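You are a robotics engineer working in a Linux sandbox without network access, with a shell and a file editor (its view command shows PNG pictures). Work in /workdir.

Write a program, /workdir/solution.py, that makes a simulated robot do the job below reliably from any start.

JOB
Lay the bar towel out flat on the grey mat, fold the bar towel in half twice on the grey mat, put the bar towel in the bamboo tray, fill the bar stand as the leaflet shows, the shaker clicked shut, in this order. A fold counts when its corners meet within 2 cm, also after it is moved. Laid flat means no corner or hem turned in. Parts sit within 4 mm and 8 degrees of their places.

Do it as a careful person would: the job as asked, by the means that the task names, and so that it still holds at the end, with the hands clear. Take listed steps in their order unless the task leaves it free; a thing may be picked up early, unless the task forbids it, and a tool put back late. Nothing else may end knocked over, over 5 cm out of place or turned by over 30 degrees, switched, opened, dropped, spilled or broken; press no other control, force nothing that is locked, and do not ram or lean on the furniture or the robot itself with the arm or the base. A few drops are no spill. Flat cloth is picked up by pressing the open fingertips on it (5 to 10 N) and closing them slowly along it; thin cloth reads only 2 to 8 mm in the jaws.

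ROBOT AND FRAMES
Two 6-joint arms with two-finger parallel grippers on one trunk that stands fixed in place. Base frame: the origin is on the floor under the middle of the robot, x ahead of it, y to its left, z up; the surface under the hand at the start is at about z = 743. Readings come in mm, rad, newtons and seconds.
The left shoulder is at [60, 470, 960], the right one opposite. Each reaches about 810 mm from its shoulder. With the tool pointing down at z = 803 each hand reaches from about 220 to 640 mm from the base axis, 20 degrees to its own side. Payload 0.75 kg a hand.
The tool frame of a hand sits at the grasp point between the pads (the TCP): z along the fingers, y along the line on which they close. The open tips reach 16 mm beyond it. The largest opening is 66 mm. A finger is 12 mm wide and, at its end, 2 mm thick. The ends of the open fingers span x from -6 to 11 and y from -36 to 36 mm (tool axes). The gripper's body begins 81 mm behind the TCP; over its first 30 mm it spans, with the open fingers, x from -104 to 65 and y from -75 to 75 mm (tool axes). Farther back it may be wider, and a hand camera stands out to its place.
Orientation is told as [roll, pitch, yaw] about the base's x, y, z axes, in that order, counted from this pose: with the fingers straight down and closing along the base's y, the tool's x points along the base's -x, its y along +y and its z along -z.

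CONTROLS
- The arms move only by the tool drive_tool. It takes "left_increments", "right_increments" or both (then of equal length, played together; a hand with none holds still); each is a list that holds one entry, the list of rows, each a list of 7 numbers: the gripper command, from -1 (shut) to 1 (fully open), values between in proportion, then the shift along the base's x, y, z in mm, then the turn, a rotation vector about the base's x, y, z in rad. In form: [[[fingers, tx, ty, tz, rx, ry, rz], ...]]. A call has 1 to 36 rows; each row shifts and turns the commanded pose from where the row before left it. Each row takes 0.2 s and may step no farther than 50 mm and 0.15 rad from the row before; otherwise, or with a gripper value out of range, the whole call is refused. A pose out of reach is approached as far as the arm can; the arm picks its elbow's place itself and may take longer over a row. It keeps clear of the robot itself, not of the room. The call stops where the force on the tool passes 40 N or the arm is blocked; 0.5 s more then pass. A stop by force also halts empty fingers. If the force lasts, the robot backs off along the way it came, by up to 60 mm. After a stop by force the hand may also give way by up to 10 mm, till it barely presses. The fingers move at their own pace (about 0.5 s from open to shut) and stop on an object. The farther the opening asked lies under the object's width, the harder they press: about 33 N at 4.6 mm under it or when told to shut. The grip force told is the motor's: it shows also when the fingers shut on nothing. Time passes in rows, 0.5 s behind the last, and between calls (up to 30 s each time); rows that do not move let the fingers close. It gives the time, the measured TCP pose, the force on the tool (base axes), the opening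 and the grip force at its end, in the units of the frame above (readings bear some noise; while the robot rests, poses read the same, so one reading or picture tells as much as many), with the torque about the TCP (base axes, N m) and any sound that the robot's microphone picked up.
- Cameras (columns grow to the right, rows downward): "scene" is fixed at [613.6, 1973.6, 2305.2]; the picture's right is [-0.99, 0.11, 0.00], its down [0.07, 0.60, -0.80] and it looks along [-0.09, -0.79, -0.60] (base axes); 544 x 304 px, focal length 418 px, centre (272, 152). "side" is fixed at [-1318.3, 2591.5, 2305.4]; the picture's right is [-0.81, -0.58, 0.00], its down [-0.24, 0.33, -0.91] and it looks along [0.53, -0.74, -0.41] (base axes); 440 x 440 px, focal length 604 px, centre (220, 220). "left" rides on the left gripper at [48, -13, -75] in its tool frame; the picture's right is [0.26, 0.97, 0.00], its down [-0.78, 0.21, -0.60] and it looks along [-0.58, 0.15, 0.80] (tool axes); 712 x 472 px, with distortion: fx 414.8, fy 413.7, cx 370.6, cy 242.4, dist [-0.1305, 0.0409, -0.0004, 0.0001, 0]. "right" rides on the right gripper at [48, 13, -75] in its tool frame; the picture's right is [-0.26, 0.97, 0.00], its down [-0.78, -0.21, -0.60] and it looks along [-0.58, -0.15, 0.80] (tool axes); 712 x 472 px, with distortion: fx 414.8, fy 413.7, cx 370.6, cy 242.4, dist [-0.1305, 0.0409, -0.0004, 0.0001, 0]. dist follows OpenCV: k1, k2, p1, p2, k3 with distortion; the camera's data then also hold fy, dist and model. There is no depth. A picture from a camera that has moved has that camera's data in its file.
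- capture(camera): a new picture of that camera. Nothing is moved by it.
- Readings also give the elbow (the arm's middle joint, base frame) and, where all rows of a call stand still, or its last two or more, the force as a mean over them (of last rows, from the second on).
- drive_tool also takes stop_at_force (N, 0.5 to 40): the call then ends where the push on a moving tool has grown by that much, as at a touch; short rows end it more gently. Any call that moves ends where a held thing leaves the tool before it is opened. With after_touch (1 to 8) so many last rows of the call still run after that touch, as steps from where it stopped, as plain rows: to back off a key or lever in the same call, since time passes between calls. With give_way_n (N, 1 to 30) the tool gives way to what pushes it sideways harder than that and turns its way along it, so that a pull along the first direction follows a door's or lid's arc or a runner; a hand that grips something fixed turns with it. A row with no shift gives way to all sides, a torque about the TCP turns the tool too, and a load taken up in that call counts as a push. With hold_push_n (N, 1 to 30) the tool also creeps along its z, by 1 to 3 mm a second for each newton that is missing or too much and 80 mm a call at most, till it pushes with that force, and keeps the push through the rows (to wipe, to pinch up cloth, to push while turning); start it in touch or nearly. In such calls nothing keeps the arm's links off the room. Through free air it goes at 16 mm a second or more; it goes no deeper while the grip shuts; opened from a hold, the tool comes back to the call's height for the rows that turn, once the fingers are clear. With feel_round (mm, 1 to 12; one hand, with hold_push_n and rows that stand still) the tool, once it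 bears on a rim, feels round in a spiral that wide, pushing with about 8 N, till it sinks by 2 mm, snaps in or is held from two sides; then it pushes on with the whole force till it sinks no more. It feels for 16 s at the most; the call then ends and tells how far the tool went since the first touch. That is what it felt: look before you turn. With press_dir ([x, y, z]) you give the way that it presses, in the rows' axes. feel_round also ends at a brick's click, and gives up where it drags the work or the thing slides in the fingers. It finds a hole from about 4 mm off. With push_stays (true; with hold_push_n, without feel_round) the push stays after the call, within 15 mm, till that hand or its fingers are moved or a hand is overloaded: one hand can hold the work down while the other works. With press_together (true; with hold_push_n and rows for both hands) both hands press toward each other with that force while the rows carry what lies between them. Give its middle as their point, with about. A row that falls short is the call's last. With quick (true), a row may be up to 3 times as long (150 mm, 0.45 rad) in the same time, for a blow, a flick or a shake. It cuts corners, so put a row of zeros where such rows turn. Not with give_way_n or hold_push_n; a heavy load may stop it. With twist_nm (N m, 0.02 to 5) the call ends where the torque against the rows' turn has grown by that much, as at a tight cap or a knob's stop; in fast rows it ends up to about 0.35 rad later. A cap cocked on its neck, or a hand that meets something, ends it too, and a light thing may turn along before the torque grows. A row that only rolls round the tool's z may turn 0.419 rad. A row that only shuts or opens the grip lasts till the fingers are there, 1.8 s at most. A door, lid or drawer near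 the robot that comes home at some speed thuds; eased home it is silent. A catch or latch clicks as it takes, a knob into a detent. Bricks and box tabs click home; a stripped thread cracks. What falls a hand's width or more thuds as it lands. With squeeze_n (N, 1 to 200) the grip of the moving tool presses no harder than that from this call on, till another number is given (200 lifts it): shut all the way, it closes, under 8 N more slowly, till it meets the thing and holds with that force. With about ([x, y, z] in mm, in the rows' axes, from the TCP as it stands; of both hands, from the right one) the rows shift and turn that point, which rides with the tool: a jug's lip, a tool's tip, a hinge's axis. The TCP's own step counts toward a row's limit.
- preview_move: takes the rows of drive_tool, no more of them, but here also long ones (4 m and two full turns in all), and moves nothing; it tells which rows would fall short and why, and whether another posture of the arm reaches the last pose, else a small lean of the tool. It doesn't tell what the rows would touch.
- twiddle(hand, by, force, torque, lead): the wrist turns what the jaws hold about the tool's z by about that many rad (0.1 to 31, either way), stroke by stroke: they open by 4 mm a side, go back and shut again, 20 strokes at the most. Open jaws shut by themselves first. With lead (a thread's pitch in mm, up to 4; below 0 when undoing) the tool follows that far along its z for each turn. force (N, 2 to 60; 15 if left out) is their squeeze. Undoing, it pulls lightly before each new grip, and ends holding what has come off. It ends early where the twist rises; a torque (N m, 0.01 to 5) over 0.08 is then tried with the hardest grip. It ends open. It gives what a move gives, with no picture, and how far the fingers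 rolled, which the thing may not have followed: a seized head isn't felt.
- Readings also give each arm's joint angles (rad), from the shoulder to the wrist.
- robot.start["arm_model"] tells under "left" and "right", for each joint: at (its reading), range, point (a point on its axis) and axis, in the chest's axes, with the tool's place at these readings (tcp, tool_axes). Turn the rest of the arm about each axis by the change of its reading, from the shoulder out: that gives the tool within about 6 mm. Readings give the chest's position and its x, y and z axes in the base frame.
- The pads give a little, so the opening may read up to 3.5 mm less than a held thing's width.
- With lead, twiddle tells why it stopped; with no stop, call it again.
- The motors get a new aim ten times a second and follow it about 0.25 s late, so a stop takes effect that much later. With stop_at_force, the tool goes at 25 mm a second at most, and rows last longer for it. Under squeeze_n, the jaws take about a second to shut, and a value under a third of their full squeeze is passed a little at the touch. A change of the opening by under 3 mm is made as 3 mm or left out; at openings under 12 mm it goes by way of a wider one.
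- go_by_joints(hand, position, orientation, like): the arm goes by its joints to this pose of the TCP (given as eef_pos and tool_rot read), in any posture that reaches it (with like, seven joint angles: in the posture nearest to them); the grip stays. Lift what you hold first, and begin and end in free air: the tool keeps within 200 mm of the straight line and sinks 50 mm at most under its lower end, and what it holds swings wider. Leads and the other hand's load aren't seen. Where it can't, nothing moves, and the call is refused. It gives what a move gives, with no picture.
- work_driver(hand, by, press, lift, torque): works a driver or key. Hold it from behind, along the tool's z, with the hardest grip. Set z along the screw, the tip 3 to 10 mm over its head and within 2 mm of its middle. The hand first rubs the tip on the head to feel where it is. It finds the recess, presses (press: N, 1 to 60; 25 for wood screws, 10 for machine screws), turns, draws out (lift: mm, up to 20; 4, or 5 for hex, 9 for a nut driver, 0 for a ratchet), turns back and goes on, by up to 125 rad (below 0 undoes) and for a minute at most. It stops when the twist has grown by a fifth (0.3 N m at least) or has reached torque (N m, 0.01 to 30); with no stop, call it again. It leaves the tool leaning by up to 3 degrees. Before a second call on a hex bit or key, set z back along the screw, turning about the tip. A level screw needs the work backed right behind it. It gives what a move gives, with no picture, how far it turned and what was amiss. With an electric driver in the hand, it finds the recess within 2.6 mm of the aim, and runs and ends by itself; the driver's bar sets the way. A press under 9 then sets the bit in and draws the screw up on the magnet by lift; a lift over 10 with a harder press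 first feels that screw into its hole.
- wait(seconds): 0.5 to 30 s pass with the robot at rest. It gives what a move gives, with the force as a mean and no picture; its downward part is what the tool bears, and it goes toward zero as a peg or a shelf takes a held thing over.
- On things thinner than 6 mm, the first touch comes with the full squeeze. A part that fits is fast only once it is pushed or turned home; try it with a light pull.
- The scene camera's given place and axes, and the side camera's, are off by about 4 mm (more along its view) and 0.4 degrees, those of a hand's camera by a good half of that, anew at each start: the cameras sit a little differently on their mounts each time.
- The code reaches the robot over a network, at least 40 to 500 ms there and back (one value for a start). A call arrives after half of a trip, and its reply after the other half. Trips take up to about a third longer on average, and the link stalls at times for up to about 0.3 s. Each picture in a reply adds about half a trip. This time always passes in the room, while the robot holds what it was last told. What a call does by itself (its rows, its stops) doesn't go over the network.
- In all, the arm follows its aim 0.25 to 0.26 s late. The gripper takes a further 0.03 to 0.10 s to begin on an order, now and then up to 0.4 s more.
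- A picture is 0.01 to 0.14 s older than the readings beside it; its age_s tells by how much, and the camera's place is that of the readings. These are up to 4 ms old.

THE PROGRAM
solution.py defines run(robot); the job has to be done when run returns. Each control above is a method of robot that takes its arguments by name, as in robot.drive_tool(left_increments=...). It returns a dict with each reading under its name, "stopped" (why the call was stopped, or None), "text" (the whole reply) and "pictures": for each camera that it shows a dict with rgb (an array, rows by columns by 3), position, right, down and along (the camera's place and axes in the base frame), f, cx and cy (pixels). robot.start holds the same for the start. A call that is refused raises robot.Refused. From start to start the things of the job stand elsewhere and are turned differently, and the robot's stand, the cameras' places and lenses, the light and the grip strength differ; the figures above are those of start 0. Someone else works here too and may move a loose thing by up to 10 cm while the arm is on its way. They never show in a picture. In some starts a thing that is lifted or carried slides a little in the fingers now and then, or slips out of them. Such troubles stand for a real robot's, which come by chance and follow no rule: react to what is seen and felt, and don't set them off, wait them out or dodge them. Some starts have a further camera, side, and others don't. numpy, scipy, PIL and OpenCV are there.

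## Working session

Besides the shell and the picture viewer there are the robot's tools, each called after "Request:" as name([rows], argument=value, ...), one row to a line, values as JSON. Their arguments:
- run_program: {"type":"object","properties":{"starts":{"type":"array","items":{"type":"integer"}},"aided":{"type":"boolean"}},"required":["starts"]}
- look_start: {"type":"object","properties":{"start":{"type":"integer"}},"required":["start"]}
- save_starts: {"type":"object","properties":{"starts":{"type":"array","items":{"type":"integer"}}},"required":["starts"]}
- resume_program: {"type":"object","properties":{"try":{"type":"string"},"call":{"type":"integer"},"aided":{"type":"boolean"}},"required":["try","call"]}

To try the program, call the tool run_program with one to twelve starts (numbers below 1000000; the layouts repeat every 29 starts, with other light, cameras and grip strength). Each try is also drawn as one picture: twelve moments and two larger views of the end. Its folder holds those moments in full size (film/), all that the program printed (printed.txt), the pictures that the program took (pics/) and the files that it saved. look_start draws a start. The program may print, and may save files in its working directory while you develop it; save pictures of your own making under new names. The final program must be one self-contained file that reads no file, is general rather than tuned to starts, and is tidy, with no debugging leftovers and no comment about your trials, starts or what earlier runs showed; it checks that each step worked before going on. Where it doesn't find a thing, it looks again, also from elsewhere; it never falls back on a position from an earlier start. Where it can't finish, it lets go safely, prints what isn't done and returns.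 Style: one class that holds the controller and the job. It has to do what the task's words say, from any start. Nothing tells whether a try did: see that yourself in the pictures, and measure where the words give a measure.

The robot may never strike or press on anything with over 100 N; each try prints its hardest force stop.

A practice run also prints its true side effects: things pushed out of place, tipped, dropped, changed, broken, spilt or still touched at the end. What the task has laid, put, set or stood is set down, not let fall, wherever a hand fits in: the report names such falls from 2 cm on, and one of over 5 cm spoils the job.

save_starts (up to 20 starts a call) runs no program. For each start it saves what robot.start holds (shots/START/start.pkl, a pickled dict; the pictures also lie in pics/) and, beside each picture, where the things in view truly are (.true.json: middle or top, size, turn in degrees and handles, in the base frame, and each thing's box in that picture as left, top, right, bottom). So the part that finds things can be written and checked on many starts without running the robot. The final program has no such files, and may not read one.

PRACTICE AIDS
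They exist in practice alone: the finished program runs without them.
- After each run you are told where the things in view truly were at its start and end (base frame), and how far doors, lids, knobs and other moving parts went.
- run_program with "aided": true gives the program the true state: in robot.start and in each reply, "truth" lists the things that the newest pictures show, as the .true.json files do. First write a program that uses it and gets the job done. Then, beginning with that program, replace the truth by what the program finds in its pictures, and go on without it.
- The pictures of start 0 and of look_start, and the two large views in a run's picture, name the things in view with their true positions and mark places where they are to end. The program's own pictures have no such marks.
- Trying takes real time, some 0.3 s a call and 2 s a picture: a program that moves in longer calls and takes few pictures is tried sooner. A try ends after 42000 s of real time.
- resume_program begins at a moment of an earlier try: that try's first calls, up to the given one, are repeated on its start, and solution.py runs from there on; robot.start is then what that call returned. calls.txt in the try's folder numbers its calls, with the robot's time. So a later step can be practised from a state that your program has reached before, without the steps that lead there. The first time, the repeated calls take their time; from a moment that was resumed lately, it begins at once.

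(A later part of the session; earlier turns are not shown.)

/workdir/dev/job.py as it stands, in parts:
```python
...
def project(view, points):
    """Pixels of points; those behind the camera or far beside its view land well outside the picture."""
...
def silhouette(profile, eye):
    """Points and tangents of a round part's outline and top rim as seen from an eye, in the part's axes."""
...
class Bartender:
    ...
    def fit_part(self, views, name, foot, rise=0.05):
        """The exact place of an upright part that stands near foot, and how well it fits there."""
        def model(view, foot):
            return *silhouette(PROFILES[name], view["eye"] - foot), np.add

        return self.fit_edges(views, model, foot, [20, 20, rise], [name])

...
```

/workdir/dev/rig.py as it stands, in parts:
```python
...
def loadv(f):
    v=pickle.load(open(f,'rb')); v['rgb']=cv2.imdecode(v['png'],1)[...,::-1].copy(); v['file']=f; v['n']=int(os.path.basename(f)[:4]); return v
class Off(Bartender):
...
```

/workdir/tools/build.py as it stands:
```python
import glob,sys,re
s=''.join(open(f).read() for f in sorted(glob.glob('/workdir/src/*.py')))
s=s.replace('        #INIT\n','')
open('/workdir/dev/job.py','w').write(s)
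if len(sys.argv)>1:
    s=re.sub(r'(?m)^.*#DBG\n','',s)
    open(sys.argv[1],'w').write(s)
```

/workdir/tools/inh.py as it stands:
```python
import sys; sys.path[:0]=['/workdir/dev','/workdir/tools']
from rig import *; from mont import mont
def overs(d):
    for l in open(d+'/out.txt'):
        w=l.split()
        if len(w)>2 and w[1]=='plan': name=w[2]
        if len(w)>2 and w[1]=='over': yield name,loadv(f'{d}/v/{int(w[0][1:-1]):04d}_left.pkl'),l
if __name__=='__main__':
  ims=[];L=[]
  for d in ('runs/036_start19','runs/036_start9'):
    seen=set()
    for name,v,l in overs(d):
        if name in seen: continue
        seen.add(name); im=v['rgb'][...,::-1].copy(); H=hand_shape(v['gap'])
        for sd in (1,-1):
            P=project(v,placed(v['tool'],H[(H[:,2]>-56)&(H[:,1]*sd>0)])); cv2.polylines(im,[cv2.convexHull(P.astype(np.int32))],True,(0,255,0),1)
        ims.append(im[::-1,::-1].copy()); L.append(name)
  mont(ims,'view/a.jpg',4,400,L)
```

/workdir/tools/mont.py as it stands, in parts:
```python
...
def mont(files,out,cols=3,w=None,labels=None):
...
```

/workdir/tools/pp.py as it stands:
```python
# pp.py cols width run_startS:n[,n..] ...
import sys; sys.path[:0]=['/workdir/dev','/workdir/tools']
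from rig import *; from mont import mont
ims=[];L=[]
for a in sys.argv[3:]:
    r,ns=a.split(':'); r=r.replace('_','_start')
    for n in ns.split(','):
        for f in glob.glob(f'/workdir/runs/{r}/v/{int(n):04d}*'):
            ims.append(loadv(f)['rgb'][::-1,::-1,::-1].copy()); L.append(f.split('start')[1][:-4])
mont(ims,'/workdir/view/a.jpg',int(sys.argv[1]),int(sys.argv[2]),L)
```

```bash
cd /workdir && cat tools/moved.py | head -30; python3 tools/moved.py '037_start12' | cut -c1-200 | head -20;  python3 tools/moved.py '037_start10' | cut -c1-200| head; python3 tools/moved.py '037_start0' | cut -c1-200| head -5; grep -v lower runs/037_start10/out.txt | cut -c1-170 | head -40;  grep -h " bar " runs/037_start*/out.txt | cut -c1-130
```

```text
import sys,glob,pickle,numpy as np
for d in sorted(glob.glob('/workdir/runs/'+sys.argv[1])):
    last={}
    for f in sorted(glob.glob(d+'/v/*')):
        for n,t in pickle.load(open(f,'rb'))['truth'].items():
            if n=='bar towel' or 'centre' not in t: continue
            c=np.array(t['centre'])
            if n in last and np.linalg.norm(c-last[n])>3: print(f[14:],n,last[n],c,t.get('yaw'))
            last[n]=c
037_start12/v/0078_left.pkl gold shaker tin [474. 308. 790.] [586. 437. 853.] -156.0
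037_start12/v/0096_left.pkl gold shaker tin [586. 437. 853.] [586. 438. 798.] -156.0
037_start12/v/0113_left.pkl gold strainer dome [389. 466. 764.] [586. 437. 904.] 32.0
037_start12/v/0127_left.pkl gold strainer dome [586. 437. 904.] [587. 437. 865.] 32.0
037_start12/v/0141_left.pkl gold shaker cap [304. 512. 751.] [586. 437. 932.] -49.0
037_start12/v/0159_left.pkl gold shaker cap [586. 437. 932.] [586. 438. 945.] -46.0
037_start12/v/0177_left.pkl gold shaker cap [586. 438. 945.] [587. 435. 941.] -46.0
037_start12/v/0196_left.pkl gold shaker cap [587. 435. 941.] [585. 439. 919.] -45.0
037_start12/v/0215_left.pkl gold shaker cap [585. 439. 919.] [587. 439. 940.] -46.0
037_start12/v/0235_left.pkl gold shaker cap [587. 439. 940.] [307. 511. 780.] -106.0
037_start12/v/0246_left.pkl gold shaker cap [307. 511. 780.] [306. 510. 751.] -105.0
037_start12/v/0269_left.pkl gold shaker cap [306. 510. 751.] [587. 437. 933.] -46.0
037_start12/v/0287_left.pkl gold shaker cap [587. 437. 933.] [588. 437. 948.] -46.0
037_start12/v/0305_left.pkl gold shaker cap [588. 437. 948.] [587. 435. 940.] -46.0
037_start12/v/0323_left.pkl gold shaker cap [587. 435. 940.] [586. 438. 921.] -45.0
037_start12/v/0342_left.pkl gold shaker cap [586. 438. 921.] [590. 440. 945.] -46.0
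037_start12/v/0360_left.pkl gold shaker cap [590. 440. 945.] [308. 511. 782.] -106.0
037_start12/v/0370_left.pkl gold jigger [275. 578. 777.] [374. 538.  17.] 76.0
037_start12/v/0370_left.pkl gold shaker cap [308. 511. 782.] [309. 511. 751.] -105.0
037_start12/v/0400_left.pkl gold shaker cap [309. 511. 751.] [587. 438. 933.] -45.0
037_start10/v/0091_left.pkl gold shaker tin [478. 426. 790.] [531. 505. 790.] -112.0
037_start10/v/0155_left.pkl gold shaker tin [531. 505. 790.] [460. 511. 767.] -112.0
037_start0/v/0079_left.pkl gold shaker tin [389. 514. 790.] [565. 349. 854.] -23.0
037_start0/v/0098_left.pkl gold shaker tin [565. 349. 854.] [565. 348. 798.] -21.0
037_start0/v/0137_left.pkl gold strainer dome [447. 261. 764.] [563. 348. 905.] -141.0
037_start0/v/0149_left.pkl gold strainer dome [563. 348. 905.] [556. 348. 895.] -141.0
037_start0/v/0170_left.pkl gold strainer dome [558. 347. 896.] [561. 352. 896.] -141.0
[53] MARK cal t 60.6
[62] bar {'stand': 87, 'tin': 79, 'dome': 96, 'cap': 65, 'jigger': 85, 'bottle': 96, 'muddler': 86}
[62] plan tin 27.99 [  0. 350. 350.]
[64] stand [-0.4 -1.1 -0.4] 0.84
[66] check tin [ 1.4 -0.4 -0. ] 0.44 [ 2.7  0.4 -0. ] 0
[66] Trouble: the tin is not where it should be None [472.1 426.2 934.5]
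[75] bar {'stand': 92, 'tin': 82, 'dome': 96, 'cap': 59, 'jigger': 89, 'bottle': 93, 'muddler': 87}
[75] plan tin 27.99 [  0. 350. 350.]
[77] stand [-0.5 -0.7 -0.6] 0.84
[79] check tin [ 1.2 -0.2 -0. ] 0.53 [ 2.2  0.5 -0. ] 0
[87] grip 46.9 56.66
[87] Trouble: the fingers missed the tin None [474.7 426.2 840.9]
[97] bar {'stand': 91, 'tin': 81, 'dome': 94, 'cap': 67, 'jigger': 86, 'bottle': 94, 'muddler': 88}
[97] plan tin 27.99 [  0.   0. 350.]
[99] stand [-0.4 -0.8 -0.4] 0.84
[101] check tin [ 1.3 -0.8 -0. ] 0.46 [ 2.5 -0.6 -0. ] 0
[101] Trouble: the tin is not where it should be None [526.5 506.2 934.8]
[110] bar {'stand': 91, 'tin': 79, 'dome': 96, 'cap': 61, 'jigger': 89, 'bottle': 94, 'muddler': 87}
[110] plan tin 27.99 [  0.   0. 350.]
[112] stand [ 0.6 -0.7 -0.4] 0.81
[114] check tin [ 1.9 -1.  -0. ] 0.42 [ 2.5 -0.8 -0. ] 0
[114] Trouble: the tin is not where it should be None [523.7 503.7 935. ]
[123] bar {'stand': 89, 'tin': 80, 'dome': 93, 'cap': 68, 'jigger': 87, 'bottle': 91, 'muddler': 77}
[123] plan tin 27.99 [  0.   0. 350.]
[125] stand [-0.9 -0.8 -0.4] 0.79
[127] check tin [ 1.4 -1.3 -0. ] 0.45 [ 3.  -0.9 -0. ] 0
[127] Trouble: the tin is not where it should be None [525.8 505.7 936.4]
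[136] bar {'stand': 93, 'tin': 79, 'dome': 95, 'cap': 70, 'jigger': 89, 'bottle': 96, 'muddler': 86}
[136] plan tin 27.99 [  0.   0. 350.]
[138] stand [ 0.1 -0.6 -0.5] 0.82
[140] check tin [ 1.6 -0.5 -0. ] 0.53 [ 2.7 -0.1 -0. ] 0
[149] grip 57.1 56.66
[149] MARK heldtin t 330.4
[151] Trouble: the tin slipped or was stopped on its way stopped in row 10 (left hand): the held thing left the tool; the commanded pose is now the measured one [566.9 45
[161] bar {'stand': 89, 'tin': 34, 'dome': 96, 'cap': 65, 'jigger': 89, 'bottle': 93, 'muddler': 85}
[169] bar {'stand': 85, 'tin': 30, 'dome': 94, 'cap': 75, 'jigger': 82, 'bottle': 93, 'muddler': 85}
[169] Trouble: the tin cannot be found None [ 415.1  189.8 1098.3]
[178] bar {'stand': 92, 'tin': 35, 'dome': 95, 'cap': 58, 'jigger': 88, 'bottle': 96, 'muddler': 87}
[186] bar {'stand': 89, 'tin': 33, 'dome': 96, 'cap': 66, 'jigger': 79, 'bottle': 93, 'muddler': 86}
[186] Trouble: the tin cannot be found None [ 415.8  192.4 1096.7]
[62] bar {'stand': 83, 'tin': 69, 'dome': 85, 'cap': 75, 'jigger': 74, 'bottle': 70, 'muddler': 88}
[120] bar {'stand': 84, 'dome': 93, 'cap': 80, 'jigger': 75, 'bottle': 87, 'muddler': 88}
[62] bar {'stand': 96, 'tin': 82, 'dome': 94, 'cap': 80, 'jigger': 82, 'bottle': 91, 'muddler': 84}
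[62] bar {'stand': 87, 'tin': 79, 'dome': 96, 'cap': 65, 'jigger': 85, 'bottle': 96, 'muddler': 86}
[75] bar {'stand': 92, 'tin': 82, 'dome': 96, 'cap': 59, 'jigger': 89, 'bottle': 93, 'muddler': 87}
[97] bar {'stand': 91, 'tin': 81, 'dome': 94, 'cap': 67, 'jigger': 86, 'bottle': 94, 'muddler': 88}
[110] bar {'stand': 91, 'tin': 79, 'dome': 96, 'cap': 61, 'jigger': 89, 'bottle': 94, 'muddler': 87}
[123] bar {'stand': 89, 'tin': 80, 'dome': 93, 'cap': 68, 'jigger': 87, 'bottle': 91, 'muddler': 77}
[136] bar {'stand': 93, 'tin': 79, 'dome': 95, 'cap': 70, 'jigger': 89, 'bottle': 96, 'muddler': 86}
[161] bar {'stand': 89, 'tin': 34, 'dome': 96, 'cap': 65, 'jigger': 89, 'bottle': 93, 'muddler': 85}
[169] bar {'stand': 85, 'tin': 30, 'dome': 94, 'cap': 75, 'jigger': 82, 'bottle': 93, 'muddler': 85}
[178] bar {'stand': 92, 'tin': 35, 'dome': 95, 'cap': 58, 'jigger': 88, 'bottle': 96, 'muddler': 87}
[186] bar {'stand': 89, 'tin': 33, 'dome': 96, 'cap': 66, 'jigger': 79, 'bottle': 93, 'muddler': 86}
[62] bar {'stand': 98, 'tin': 77, 'dome': 94, 'cap': 81, 'jigger': 85, 'bottle': 86, 'muddler': 86}
[258] bar {'stand': 97, 'cap': 83, 'jigger': 80, 'bottle': 89, 'muddler': 86}
[62] bar {'stand': 95, 'tin': 87, 'dome': 97, 'cap': 75, 'jigger': 86, 'bottle': 87, 'muddler': 79}
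[252] bar {'stand': 98, 'cap': 84, 'jigger': 86, 'bottle': 87, 'muddler': 83}
[376] bar {'stand': 99, 'cap': 77, 'jigger': 45, 'bottle': 91, 'muddler': 76}
[384] bar {'stand': 85, 'cap': 71, 'jigger': 47, 'bottle': 84, 'muddler': 70}
[512] bar {'stand': 97, 'cap': 72, 'jigger': 50, 'bottle': 87, 'muddler': 77}
[631] bar {'stand': 98, 'cap': 81, 'jigger': 52, 'bottle': 86, 'muddler': 75}
[675] bar {'stand': 95, 'jigger': 47, 'bottle': 84, 'muddler': 80}
[683] bar {'stand': 82, 'jigger': 27, 'bottle': 84, 'muddler': 78}
[692] bar {'stand': 96, 'jigger': 47, 'bottle': 88, 'muddler': 79}
[700] bar {'stand': 85, 'jigger': 30, 'bottle': 87, 'muddler': 74}
[709] bar {'stand': 98, 'jigger': 58, 'bottle': 90, 'muddler': 82}
[62] bar {'stand': 81, 'tin': 69, 'dome': 89, 'cap': 70, 'jigger': 30, 'bottle': 88, 'muddler': 78}
[70] bar {'stand': 66, 'tin': 62, 'dome': 72, 'cap': 65, 'jigger': 83, 'bottle': 75, 'muddler': 62}
[62] bar {'stand': 88, 'tin': 79, 'dome': 97, 'cap': 87, 'jigger': 82, 'bottle': 92, 'muddler': 80}
[261] bar {'stand': 81, 'cap': 78, 'jigger': 76, 'bottle': 89, 'muddler': 82}
[62] bar {'stand': 94, 'tin': 73, 'dome': 97, 'cap': 91, 'jigger': 84, 'bottle': 95, 'muddler': 76}
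[259] bar {'stand': 79, 'cap': 78, 'jigger': 59, 'bottle': 74, 'muddler': 58}
[389] bar {'stand': 73, 'cap': 79, 'jigger': 60, 'bottle': 73, 'muddler': 54}
[62] bar {'stand': 98, 'tin': 69, 'dome': 98, 'cap': 93, 'jigger': 88, 'bottle': 88, 'muddler': 93}
[62] bar {'stand': 82, 'tin': 74, 'dome': 96, 'cap': 76, 'jigger': 81, 'bottle': 76, 'muddler': 85}
[62] bar {'stand': 99, 'tin': 81, 'dome': 98, 'cap': 85, 'jigger': 93, 'bottle': 77, 'muddler': 89}
[62] bar {'stand': 95, 'tin': 74, 'dome': 83, 'cap': 85, 'jigger': 94, 'bottle': 81, 'muddler': 76}
[218] bar {'stand': 98, 'bottle': 81, 'muddler': 85}
[248] bar {'stand': 88, 'bottle': 77, 'muddler': 75}
[275] bar {'stand': 90, 'bottle': 83, 'muddler': 85}
[345] bar {'stand': 90, 'muddler': 81}
[441] bar {'stand': 92, 'muddler': 81}
[489] bar {'stand': 94, 'muddler': 81}
[577] bar {'stand': 92, 'muddler': 76}
```

```bash
cd /workdir && grep -E "^(14[7-9]|15[0-3]) " runs/037_start10/moves.txt | cut -c1-330; grep -h "left the tool" runs/03[2-7]_*/moves.txt | cut -c1-200; grep -l "left the tool" runs/03[2-7]_*/moves.txt; python3 tools/pp.py 3 500 037_10:66,140,155
```

```text
147 drive_tool {} t 327.7 real 1 ('l', 1, [534.2, 505.2, 845.5], [-1.1, 0.3, 1.6], 66.0)  
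148 drive_tool {} t 328.5 real 1 ('l', 1, [536.1, 506.4, 844.0], [0.9, -0.7, 2.0], 66.0)  
149 drive_tool {} t 330.4 real 2 ('l', 5, [536.2, 507.1, 843.9], [0.6, 0.3, 8.3], 57.1)  
150 drive_tool {} t 332.2 real 2 ('l', 6, [532.5, 505.6, 897.4], [0.7, 0.4, -3.8], 57.1)  
151 drive_tool {} t 335.3 real 3 ('l', 19, [572.7, 458.8, 905.2], [1.4, -0.6, 1.0], 47.3) stopped in row 10 (left hand): the held thing left the tool; the commanded pose is now the measured one 
152 drive_tool {} t 336.7 real 1 ('l', 4, [572.7, 458.8, 905.2], [0.1, 0.3, -0.3], 66.0)  
153 drive_tool {} t 337.9 real 1 ('l', 3, [570.8, 458.9, 945.2], [0.9, 0.4, -3.5], 66.0)  
110 drive_tool {} t 173.4 real 1 ('l', 5, [430.3, 389.9, 791.3], [0.5, 0.3, 7.8], 29.4) stopped in row 2 (left hand): the held thing left the tool; the commanded pose is now the measured one 
244 drive_tool {} t 369.9 real 2 ('l', 21, [331.4, 329.0, 884.2], [-0.2, 0.7, 0.3], 8.6) stopped in row 4 (left hand): the held thing left the tool; the commanded pose is now the measured one 
109 drive_tool {} t 148.1 real 1 ('l', 5, [382.8, 491.1, 791.3], [0.0, 0.5, 3.0], 29.7) stopped in row 2 (left hand): the held thing left the tool; the commanded pose is now the measured one 
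110 drive_tool {} t 213.1 real 2 ('l', 5, [449.7, 262.1, 791.5], [-1.8, 0.8, 1.3], 29.6) stopped in row 2 (left hand): the held thing left the tool; the commanded pose is now the measured one 
151 drive_tool {} t 335.3 real 3 ('l', 19, [572.7, 458.8, 905.2], [1.4, -0.6, 1.0], 47.3) stopped in row 10 (left hand): the held thing left the tool; the commanded pose is now the measured one 
runs/034_start9/moves.txt
runs/036_start1/moves.txt
runs/037_start0/moves.txt
runs/037_start10/moves.txt
```

View /workdir/view/a.jpg

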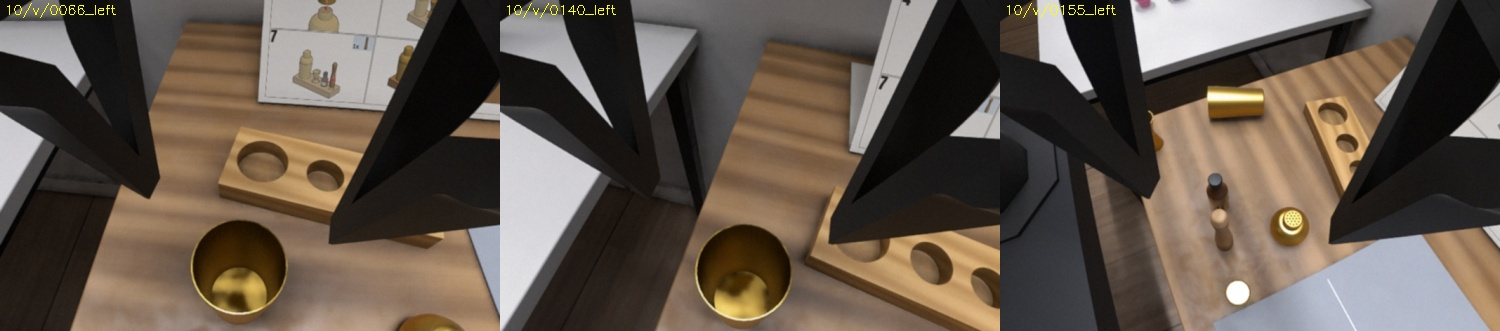

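```bash
cd /workdir; cat > /tmp/t3.py <<'EOF'
import sys; sys.path[:0]=['/workdir/dev','/workdir/tools']
from inh import *
ims=[];L=[]
for d in sorted(glob.glob('runs/037_start*')):
    b=Off(d); b.parts={}; k=0
    for l in open(d+'/out.txt'):
        w=l.split()
        if w[1:3]==['check','tin']:
            k+=1
            if k>2: break
            v=loadv(f'{d}/v/{int(w[0][1:-1]):04d}_left.pkl'); b.truth=v['truth']; f0=b.foot('tin')
            f,q=b.fit_part([v],'tin',f0); f2,q2=b.fit_part([v],'tin',f0,3)
            print(d[-7:],f-f0,round(q,2),f2-f0,round(q2,2))
            if k==1 and d[-2:] in('10','t0','11','t6'):
                im=cv2.resize(v['rgb'][...,::-1],None,fx=3,fy=3,interpolation=cv2.INTER_CUBIC)
                P=project(v,silhouette(PROFILES['tin'],v['eye']-f)[0]+f)
                for u in P: cv2.circle(im,tuple(int(3*x+1.5) for x in u),2,(0,0,255),-1)
                ims.append(cv2.getRectSubPix(im,(560,560),tuple(3*P.mean(0)))); L.append(d[-7:])
mont(ims,'view/a.jpg',4,450,L)
EOF
python3 /tmp/t3.py
```

```text
_start0 [ 0.1 -2.8 -0. ] 0.56 [ 0.5 -2.1 -4.4] 0.69
_start0 [-0.9 -0.6 -0. ] 0.63 [-0.7 -0.6 -1.4] 0.7
_start1 [ 1.8 -1.8 -0. ] 0.63 [ 2.1 -1.9 -4.8] 0.94
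_start1 [ 1.1 -0.8 -0. ] 0.76 [ 1.4 -0.7 -2. ] 0.81
start10 [ 2.7  0.4 -0. ] 0.42 [ 3.2  0.4 -5.1] 0.68
start10 [ 2.2  0.5 -0. ] 0.53 [ 2.7  0.4 -4.5] 0.72
start11 [ 1.4  0.  -0. ] 0.59 [ 1.7  0.2 -3.2] 0.75
start11 [ 1.6 -1.  -0. ] 0.75 [ 2.2 -0.8 -1.9] 0.77
start12 [ 0.4 -2.  -0. ] 0.71 [ 0.7 -2.  -1.9] 0.72
start12 [ 0.6 -2.9 -0. ] 0.83 [ 1.  -2.7 -0.9] 0.82
start13 [ 1.8 -1.9  0. ] 0.93 [ 1.5 -2.   0.8] 0.9
start13 [ 1.2 -1.8  0. ] 0.83 [ 0.9 -1.7  0.8] 0.82
start15 [ 2.2 -0.6 -0. ] 0.66 [ 2.6 -0.5 -3.1] 0.71
start15 [ 1.2 -1.1 -0. ] 0.65 [ 1.4 -1.  -1.1] 0.69
_start3 [ 0.8 -1.3 -0. ] 0.76 [ 1.2 -1.1 -3. ] 0.83
_start3 [-1.3 -0.8 -0. ] 0.72 [-0.8 -0.8 -2.6] 0.88
_start4 [ 1.7 -1.1 -0. ] 0.73 [ 2.  -1.  -2.4] 0.73
_start4 [ 1.6 -1.4 -0. ] 0.81 [ 1.6 -1.3  0. ] 0.81
_start6 [ 3.1  1.1 -0. ] 0.55 [ 3.4  1.1 -3.8] 0.77
_start6 [ 1.1 -0.3 -0. ] 0.57 [ 1.5 -0.3 -2.3] 0.81
_start7 [ 1.6  0.4 -0. ] 0.8 [ 1.9  0.6 -2.3] 0.79
_start7 [-0.2  0.8 -0. ] 0.84 [ 0.2  1.  -1.8] 0.85
_start8 [ 0.7 -0.7 -0. ] 0.76 [ 1.  -0.8 -2.5] 0.79
_start8 [-0.3 -0.7  0. ] 0.87 [-0.3 -0.7  0.2] 0.88
```

View /workdir/view/a.jpg

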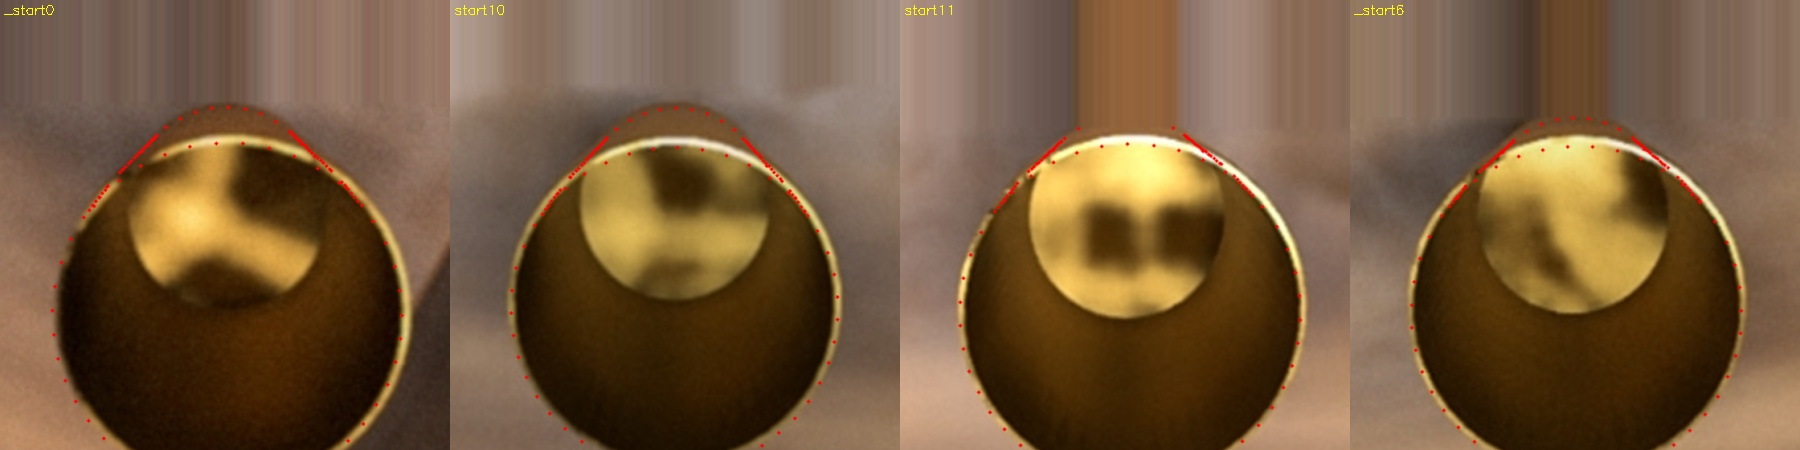

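```bash
cd /workdir && for p in "(0, 24.5), (75, 27.6), (100, 27.7)" "(0, 24.5), (75, 27.8), (92, 28.2), (100, 27.2)"; do sed -i "s/\"tin\": \[(0, 24.5).*/\"tin\": [$p],/" src/00_head.py; python3 tools/build.py; python3 /tmp/t3.py | awk '{gsub(/[\[\]]/," "); x+=$2; y+=$3; xx+=$2*$2+$3*$3; q+=$5; if(m==""||$5<m)m=$5; z+=$8;n++} END{print x/n,y/n,sqrt(xx/n),q/n,m,z/n}'; done; grep -v -E "lower|stand|check" runs/037_start8/out.txt | sed -n '/plan jigger/,$p' | cut -c1-130 | head -40; sed -n '/plan muddler/,$p' runs/037_start8/out.txt | sed -n '20,62p' | cut -c1-120
```

```text
0.733333 -0.808333 1.7438 0.76375 0.62 1.275
0.970833 -0.8375 2.06962 0.63625 0.53 2.85417
[158] plan jigger 6.31 [  5.7 320.  310. ]
[170] grip 32.0 33.46
[170] MARK heldjigger t 259.5
[174] held [ 0.2 -0.4 -0.8 -1.  -0.3] 0.95 [ 0.8 -0.4 -1.7 -1.4 -0.6] 0.98 2
[190] height 0 1.57 0
[202] label -1.17
[202] plan bottle 18.74 [ 17.2 184.3 350. ]
[208] Trouble: the left hand is at the end of its reach None [456.9 398.3 853.9]
[226] label -1.17
[226] plan bottle 19.1 [ 17.2 184.3 350. ]
[238] grip 18.6 18.6
[238] MARK heldbottle t 395.1
[238] Trouble: the left hand cannot reach [455. 398. 838.] None [454.7 398.4 828.5]
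[256] label -1.17
[256] plan bottle 19.16 [ 17.2 184.3 350. ]
[265] Trouble: the left hand is at the end of its reach None [455.9 397.3 836.4]
[283] label -2.17
[283] plan bottle 19.09 [ 17.2 153.2 320. ]
[295] grip 18.6 18.6
[295] MARK heldbottle t 535.3
[300] held [-0.4 -0.  -0.6 -0.5 -0.4] 0.85 [-0.6  0.1 -0.5 -0.7 -1.5] 0.82 1
[314] height 0 2.15 0
[318] plan muddler 22.4 [ 40.1 340.  340. ]
[333] grip 20.2 22.0
[333] MARK heldmuddler t 589.0
[335] Trouble: the left hand cannot reach [369. 374. 925.] None [368.7 375.3 880. ]
[345] plan muddler 22.4 [ 40.1 340.  340. ]
[358] grip 20.5 22.0
[358] MARK heldmuddler t 642.1
[362] held [-0.4  0.3 -1.3  0.   0.2] 0.65 [ 1.6 -0.2 -3.7  0.3  2.3] 0.85 2
[372] height 0 22.7 0
[374] held [-1.7  0.1 -1.3 -0.3  0.2] 0.85 [-1.1  0.  -2.2 -0.2  1.7] 0.86 3
[382] height 1 24.77 0
[384] held [ 0.   0.  -0.4 -0.2  0.2] 0.84 [ 0.3  0.  -0.8  0.1  1.7] 0.85 4
[394] height 2 24.27 0
[396] held [-0.4 -0.1 -0.3 -0.8  0.2] 0.84 [ 0.   0.3 -0.7 -1.4  1. ] 0.81 7
[406] height 3 24.63 0
[408] held [-0.2  0.2 -0.2 -0.1  0.1] 0.82 [ 0.1  0.4 -0.5 -0.4  0.8] 0.81 9
[419] height 4 23.77 0
[423] held [-0.5  0.1 -0.4  0.2  0. ] 0.92 [-0.7  0.1 -0.2  0.5  1.1] 0.94 11
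[351]    lower [ 1.5 -0.1 22.7] 0.0 [0.7 0.5 0.2]
[352]    lower [ 2.  -0.8 16.9] 0.0 [ 0.4 -0.8  0.6]
[353]    lower [-0.3  0.2  8. ] 0.0 [-0.1 -0.2  1.3]
[354]    lower [ 0.6 -0.8  5.1] 0.0 [-0.1 -1.2  2. ]
[355]    lower [-1.1 -0.4  2.8] 0.0 [0.1 0.4 0.1]
[356]    lower [-0.4 -0.2  1.6] 0.0 [-0.2 -1.5  0.8]
[357]    lower [ 0.1  0.5 -1.5] 0.0 [-0.5 -1.   2.4]
[358] grip 20.5 22.0
[358] MARK heldmuddler t 642.1
[362] held [-0.4  0.3 -1.3  0.   0.2] 0.65 [ 1.6 -0.2 -3.7  0.3  2.3] 0.85 2
[364]    lower [ 0.4  0.1 34.8] 0.0 [1.5 0.3 2.1]
[365]    lower [-0.8  0.4 30.7] 0.0 [ 1.4 -0.5  2. ]
[366]    lower [-0.5  0.1 27.1] 0.0 [ 0.9 -0.4  1.7]
[367]    lower [-0.5  0.2 25. ] 0.0 [-4.4  1.   3.3]
[368]    lower [ 1.3 -0.6 24.9] 1.97 [-1.5  0.9  3.5]
[369]    lower [ 4.1 -1.8 24.7] 2.64 [ 4.4 -2.3  8.1]
[370]    lower [ 1.7 -1.4 23.5] 2.41 [ 3.5 -2.  10.8]
[371]    lower [ 0.1 -0.8 22.6] 2.35 [-0.1 -0.9 10.3]
[372]    lower [ 1.3 -0.3 22.7] 4.57 [ 1.5 -1.2  8.7]
[372] height 0 22.7 0
[374] held [-1.7  0.1 -1.3 -0.3  0.2] 0.85 [-1.1  0.  -2.2 -0.2  1.7] 0.86 3
[376]    lower [ 1.5 -1.  33.7] 0.0 [ 1.1 -1.   1.4]
[377]    lower [-0.1  0.2 30.1] 0.0 [ 1.3 -1.   0.8]
[378]    lower [-0.7  0.7 26.8] 0.0 [ 0.7 -0.4  2.2]
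[379]    lower [-0.8  0.6 24.6] 0.0 [-1.3  1.1  1.9]
[380]    lower [ 0.1  0.4 24.6] 0.95 [0.  0.2 2.3]
[381]    lower [ 1.7  0.2 24.8] 3.21 [ 1.5 -0.2  3.9]
[382]    lower [ 3.4 -0.5 24.8] 4.11 [ 2.8 -1.5  5.5]
[382] height 1 24.77 0
[384] held [ 0.   0.  -0.4 -0.2  0.2] 0.84 [ 0.3  0.  -0.8  0.1  1.7] 0.85 4
[386]    lower [ 0.6  0.2 34.4] 0.0 [ 0.8 -1.2  1.4]
[387]    lower [-0.5  0.9 29.6] 0.0 [ 1.2 -0.7  2.1]
[388]    lower [-0.6  0.8 25.6] 0.0 [ 1.4 -0.4  1.4]
[389]    lower [-0.  -1.3 24.7] 0.06 [1.1 0.1 2.7]
[390]    lower [ 2.1 -1.3 24.5] 0.74 [ 4.7 -2.3  6.9]
[391]    lower [ 1.4 -0.7 24.4] 1.5 [ 0.7 -2.1  9. ]
[392]    lower [ 1.3 -0.6 24.4] 2.4 [ 1.4 -1.5 10. ]
[393]    lower [ 1.  -0.4 24.3] 3.2 [ 4.6 -2.7 11.1]
[394]    lower [ 1.3 -0.4 24.3] 4.11 [ 4.3 -2.   9.9]
[394] height 2 24.27 0
[396] held [-0.4 -0.1 -0.3 -0.8  0.2] 0.84 [ 0.   0.3 -0.7 -1.4  1. ] 0.81 7
[398]    lower [-1.1  0.9 33.5] 0.0 [1.4 0.  2.3]
[399]    lower [-0.4  0.9 28.1] 0.0 [1.6 0.  0.5]
```

```bash
cd /workdir && sed -i "s/\"tin\": \[(0, 24.5).*/\"tin\": [(0, 24.5), (75, 27.6), (100, 27.7)],/" src/00_head.py; grep -E "plan cap" runs/037_start12/out.txt; sed -n '/^\[360\]/,/^\[376\]/p' runs/037_start12/out.txt | cut -c1-140; grep -E "^(35[7-9]|36[0-9]) " runs/037_start12/moves.txt | cut -c1-170; grep -h thud runs/037*/moves.txt | cut -c1-200; python3 tools/pp.py 3 500 037_12:246,360,370
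```

```text
[125] plan cap 24.13 [  5.7 300.    0. ]
[252] plan cap 22.37 [  5.7 300.    0. ]
[384] plan cap 25.67 [ 11.5 300.    0. ]
[512] plan cap 24.71 [ 17.2 290.    0. ]
[631] plan cap 24.71 [ 17.2 290.    0. ]
[360] held [ 0.   0.  -0.1  0.2  0.2] 0.77 [-0.3 -0.1 -0.3  4.7  1.8] 0.97 6
[362]    lower [-0.9 -0.5 12.1] 0.0 [1.1 1.1 2. ]
[363]    lower [-0.1 -0.1  8.6] 0.0 [-0.4  0.2  1.2]
[364]    lower [-0.   0.   7.9] 1.38 [-8.9  0.5 21.1]
[365]    lower [0.5 0.1 7.9] 3.47 [-14.8   1.4  33.9]
[366] Trouble: the left hand was stopped on its way down stopped in row 1 (left hand): the force on the tool passed its limit at 45 N (the r
[376] bar {'stand': 99, 'cap': 77, 'jigger': 45, 'bottle': 91, 'muddler': 76}
357 drive_tool {} t 495.3 real 2 ('l', 5, [591.2, 436.2, 945.6], [-6.7, -0.3, -2.4], 32.1)  
358 drive_tool {} t 499.9 real 5 ('l', 20, [307.8, 506.3, 931.4], [3.6, 0.6, 0.2], 32.1)  
359 drive_tool {} t 502.5 real 3 ('l', 10, [309.0, 508.7, 783.1], [0.9, 0.6, 1.9], 32.1)  
361 drive_tool {} t 503.6 real 1 ('l', 1, [308.3, 508.4, 771.9], [1.8, 0.5, 2.4], 32.1)  
362 drive_tool {} t 504.4 real 1 ('l', 1, [308.3, 507.8, 763.9], [1.1, 1.1, 2.0], 32.1)  
363 drive_tool {} t 505.2 real 1 ('l', 1, [309.1, 508.2, 760.4], [-0.4, 0.2, 1.2], 32.1)  
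364 drive_tool {} t 506.1 real 1 ('l', 1, [309.2, 508.4, 759.7], [-8.9, 0.5, 21.1], 32.1)  
365 drive_tool {} t 506.9 real 1 ('l', 1, [309.7, 508.5, 759.7], [-14.8, 1.4, 33.9], 32.3)  ['heard: thud, thud']
366 drive_tool {} t 507.8 real 1 ('l', 1, [310.6, 508.2, 759.7], [0.7, -0.2, 4.9], 32.1) stopped in row 1 (left hand): the force on the tool passed its limit at 45 N (the
367 drive_tool {} t 509.6 real 2 ('l', 4, [310.7, 508.4, 760.0], [-1.9, -1.1, 0.6], 48.5)  
368 drive_tool {} t 512.8 real 2 ('l', 13, [309.8, 507.0, 942.0], [0.2, 0.5, -3.2], 48.5)  
369 drive_tool {} t 517.8 real 3 ('l', 22, [331.4, 259.8, 1092.1], [-3.2, 1.6, -2.8], 66.0)  
365 drive_tool {} t 506.9 real 1 ('l', 1, [309.7, 508.5, 759.7], [-14.8, 1.4, 33.9], 32.3)  ['heard: thud, thud']
```

View /workdir/view/a.jpg

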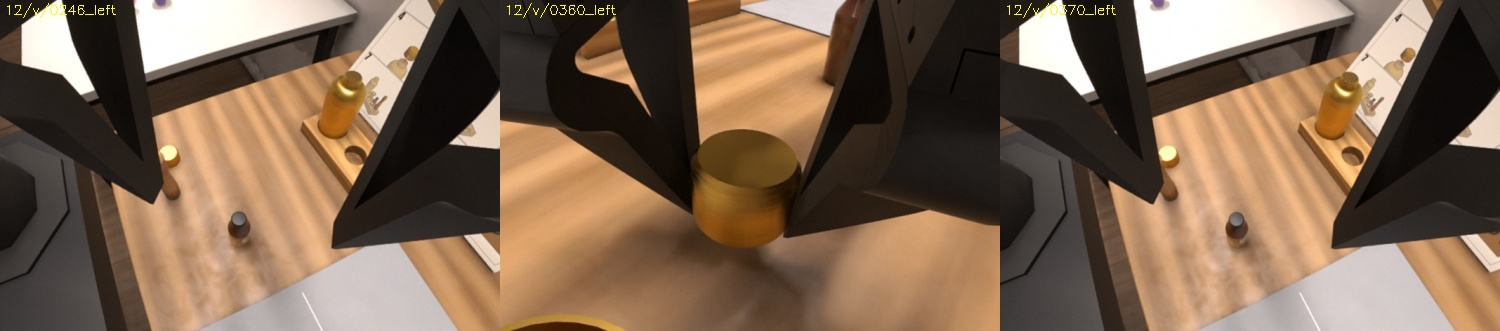

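```bash
cd /workdir && cat > /tmp/t4.py <<'EOF'
import re,glob,numpy as np
np.set_printoptions(precision=1,suppress=True,linewidth=200)
def nums(l): return np.array([float(x) for x in re.findall(r'-?\d+\.?\d*',l[l.index(']'):])])
for d in sorted(glob.glob('runs/037_start*')):
    seq=[];free=[];con=[]
    for l in open(d+'/out.txt'):
        if ' lower ' in l: seq.append(nums(l))
        elif seq:
            s=np.array(seq); seq=[]
            if 'grip' in l: free+=list(s[:,6])
            if 'height' in l:
                free+=list(s[s[:,2]>s[-1,2]+9,6]); con.append(s[-3:,6])
    print(d[-7:],np.percentile(free,[0,5,50,95,100]),np.percentile(con,[10,50],axis=0).ravel())
EOF
python3 /tmp/t4.py; grep -h -B12 "height" runs/037_start6/out.txt | sed -n 40,56p | cut -c1-100
```

```text
_start0 [-0.5  0.5  1.6  2.7  3.2] [ 2.7  5.5  9.8  8.6 10.5 12.7]
_start1 [-0.2  0.2  1.6  2.7  3. ] [ 3.5  7.2 10.4  5.8 10.6 14.7]
[157]    lower [ 1.2  0.  -1.3] 4.41 [ 4.1  0.9 13.1]
[157] height 0 -1.31 0
--
[184]    lower [ 0.5  0.4 17.7] 0.0 [0.8 1.  1.1]
[185]    lower [-0.  -0.1 14.1] 0.0 [1.1 0.5 1.3]
[186]    lower [ 0.1 -0.2 10.9] 0.0 [ 1.5 -0.6  1.3]
[187]    lower [ 0.4 -0.3  7.3] 0.0 [0.2 0.4 1. ]
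[188]    lower [-0.3 -0.3  3.7] 0.0 [ 1.3 -0.3  0.9]
[189]    lower [-0.6  0.9 -0.5] 0.0 [-1.5  0.3  0.3]
[190]    lower [ 0.7  0.9 -1.9] 0.73 [-0.8  0.9  3. ]
[191]    lower [ 1.8 -1.  -4. ] 0.67 [1.7 0.6 9.3]
[192]    lower [ 1.8 -1.  -4. ] 2.77 [-0.3 -0.5  6.7]
[193]    lower [ 0.8 -0.4 -6. ] 2.94 [-8.2  0.  10.8]
[194]    lower [ 1.4 -0.4 -7.5] 3.46 [-0.6 -0.2 11.7]
[195]    lower [ 1.8 -0.7 -8.1] 4.99 [ 1.4 -0.8 11.2]
[195] height 0 -8.1 0
--Traceback (most recent call last):
  File "/tmp/t4.py", line 13, in <module>
    print(d[-7:],np.percentile(free,[0,5,50,95,100]),np.percentile(con,[10,50],axis=0).ravel())
                                                     ~~~~~~~~~~~~~^^^^^^^^^^^^^^^^^^^^
    return _quantile_unchecked(
        a, q, axis, out, overwrite_input, method, keepdims, weights)
    return _ureduce(a,
                    func=_quantile_ureduce_func,
    ...<5 lines>...
                    overwrite_input=overwrite_input,
                    method=method)
    r = func(a, **kwargs)
    result = _quantile(arr,
                       quantiles=q,
    ...<2 lines>...
                       out=out,
                       weights=wgt)
    slices_having_nans = np.isnan(arr[-1, ...])
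                                  ~~~^^^^^^^^^
IndexError: index -1 is out of bounds for axis 0 with size 0
```

```bash
cd /workdir && sed -i 's/    print(d/    if con: print(d/' /tmp/t4.py && python3 /tmp/t4.py
```

```text
_start0 [-0.5  0.5  1.6  2.7  3.2] [ 2.7  5.5  9.8  8.6 10.5 12.7]
_start1 [-0.2  0.2  1.6  2.7  3. ] [ 3.5  7.2 10.4  5.8 10.6 14.7]
start11 [-0.6  0.6  1.9  3.1  3.7] [ 2.7  5.3  8.5  8.8 13.7 16.2]
start12 [-0.3  0.4  1.7  2.9  6.2] [ 2.8  7.4 11.9  6.2 11.1 14.2]
start13 [-1.4  0.3  1.7  2.9  3.5] [ 3.5  7.7 11.3  6.2  9.5 13.9]
start15 [0.  0.7 1.9 3.1 9.5] [ 2.5  6.4 11.3 10.4 12.6 15.1]
_start3 [-0.6  0.6  1.8  2.9  3.2] [ 3.   9.9 13.3  6.  13.1 16.3]
_start4 [0.4 0.6 1.6 2.6 3.3] [ 4.4 10.2 13.4  6.8 13.9 17. ]
_start6 [-0.4  0.2  1.6  2.6  3.1] [ 1.9  6.3 10.9  5.9  7.6 11.9]
_start7 [-0.2  0.6  1.8  2.8  3.2] [ 4.1  8.3  9.8  8.4 13.1 15.6]Traceback (most recent call last):
  File "/tmp/t4.py", line 13, in <module>
    if con: print(d[-7:],np.percentile(free,[0,5,50,95,100]),np.percentile(con,[10,50],axis=0).ravel())
                                                             ~~~~~~~~~~~~~^^^^^^^^^^^^^^^^^^^^
    a = np.asanyarray(a)
ValueError: setting an array element with a sequence. The requested array has an inhomogeneous shape after 1 dimensions. The detected shape was (21,) + inhomogeneous part.
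```

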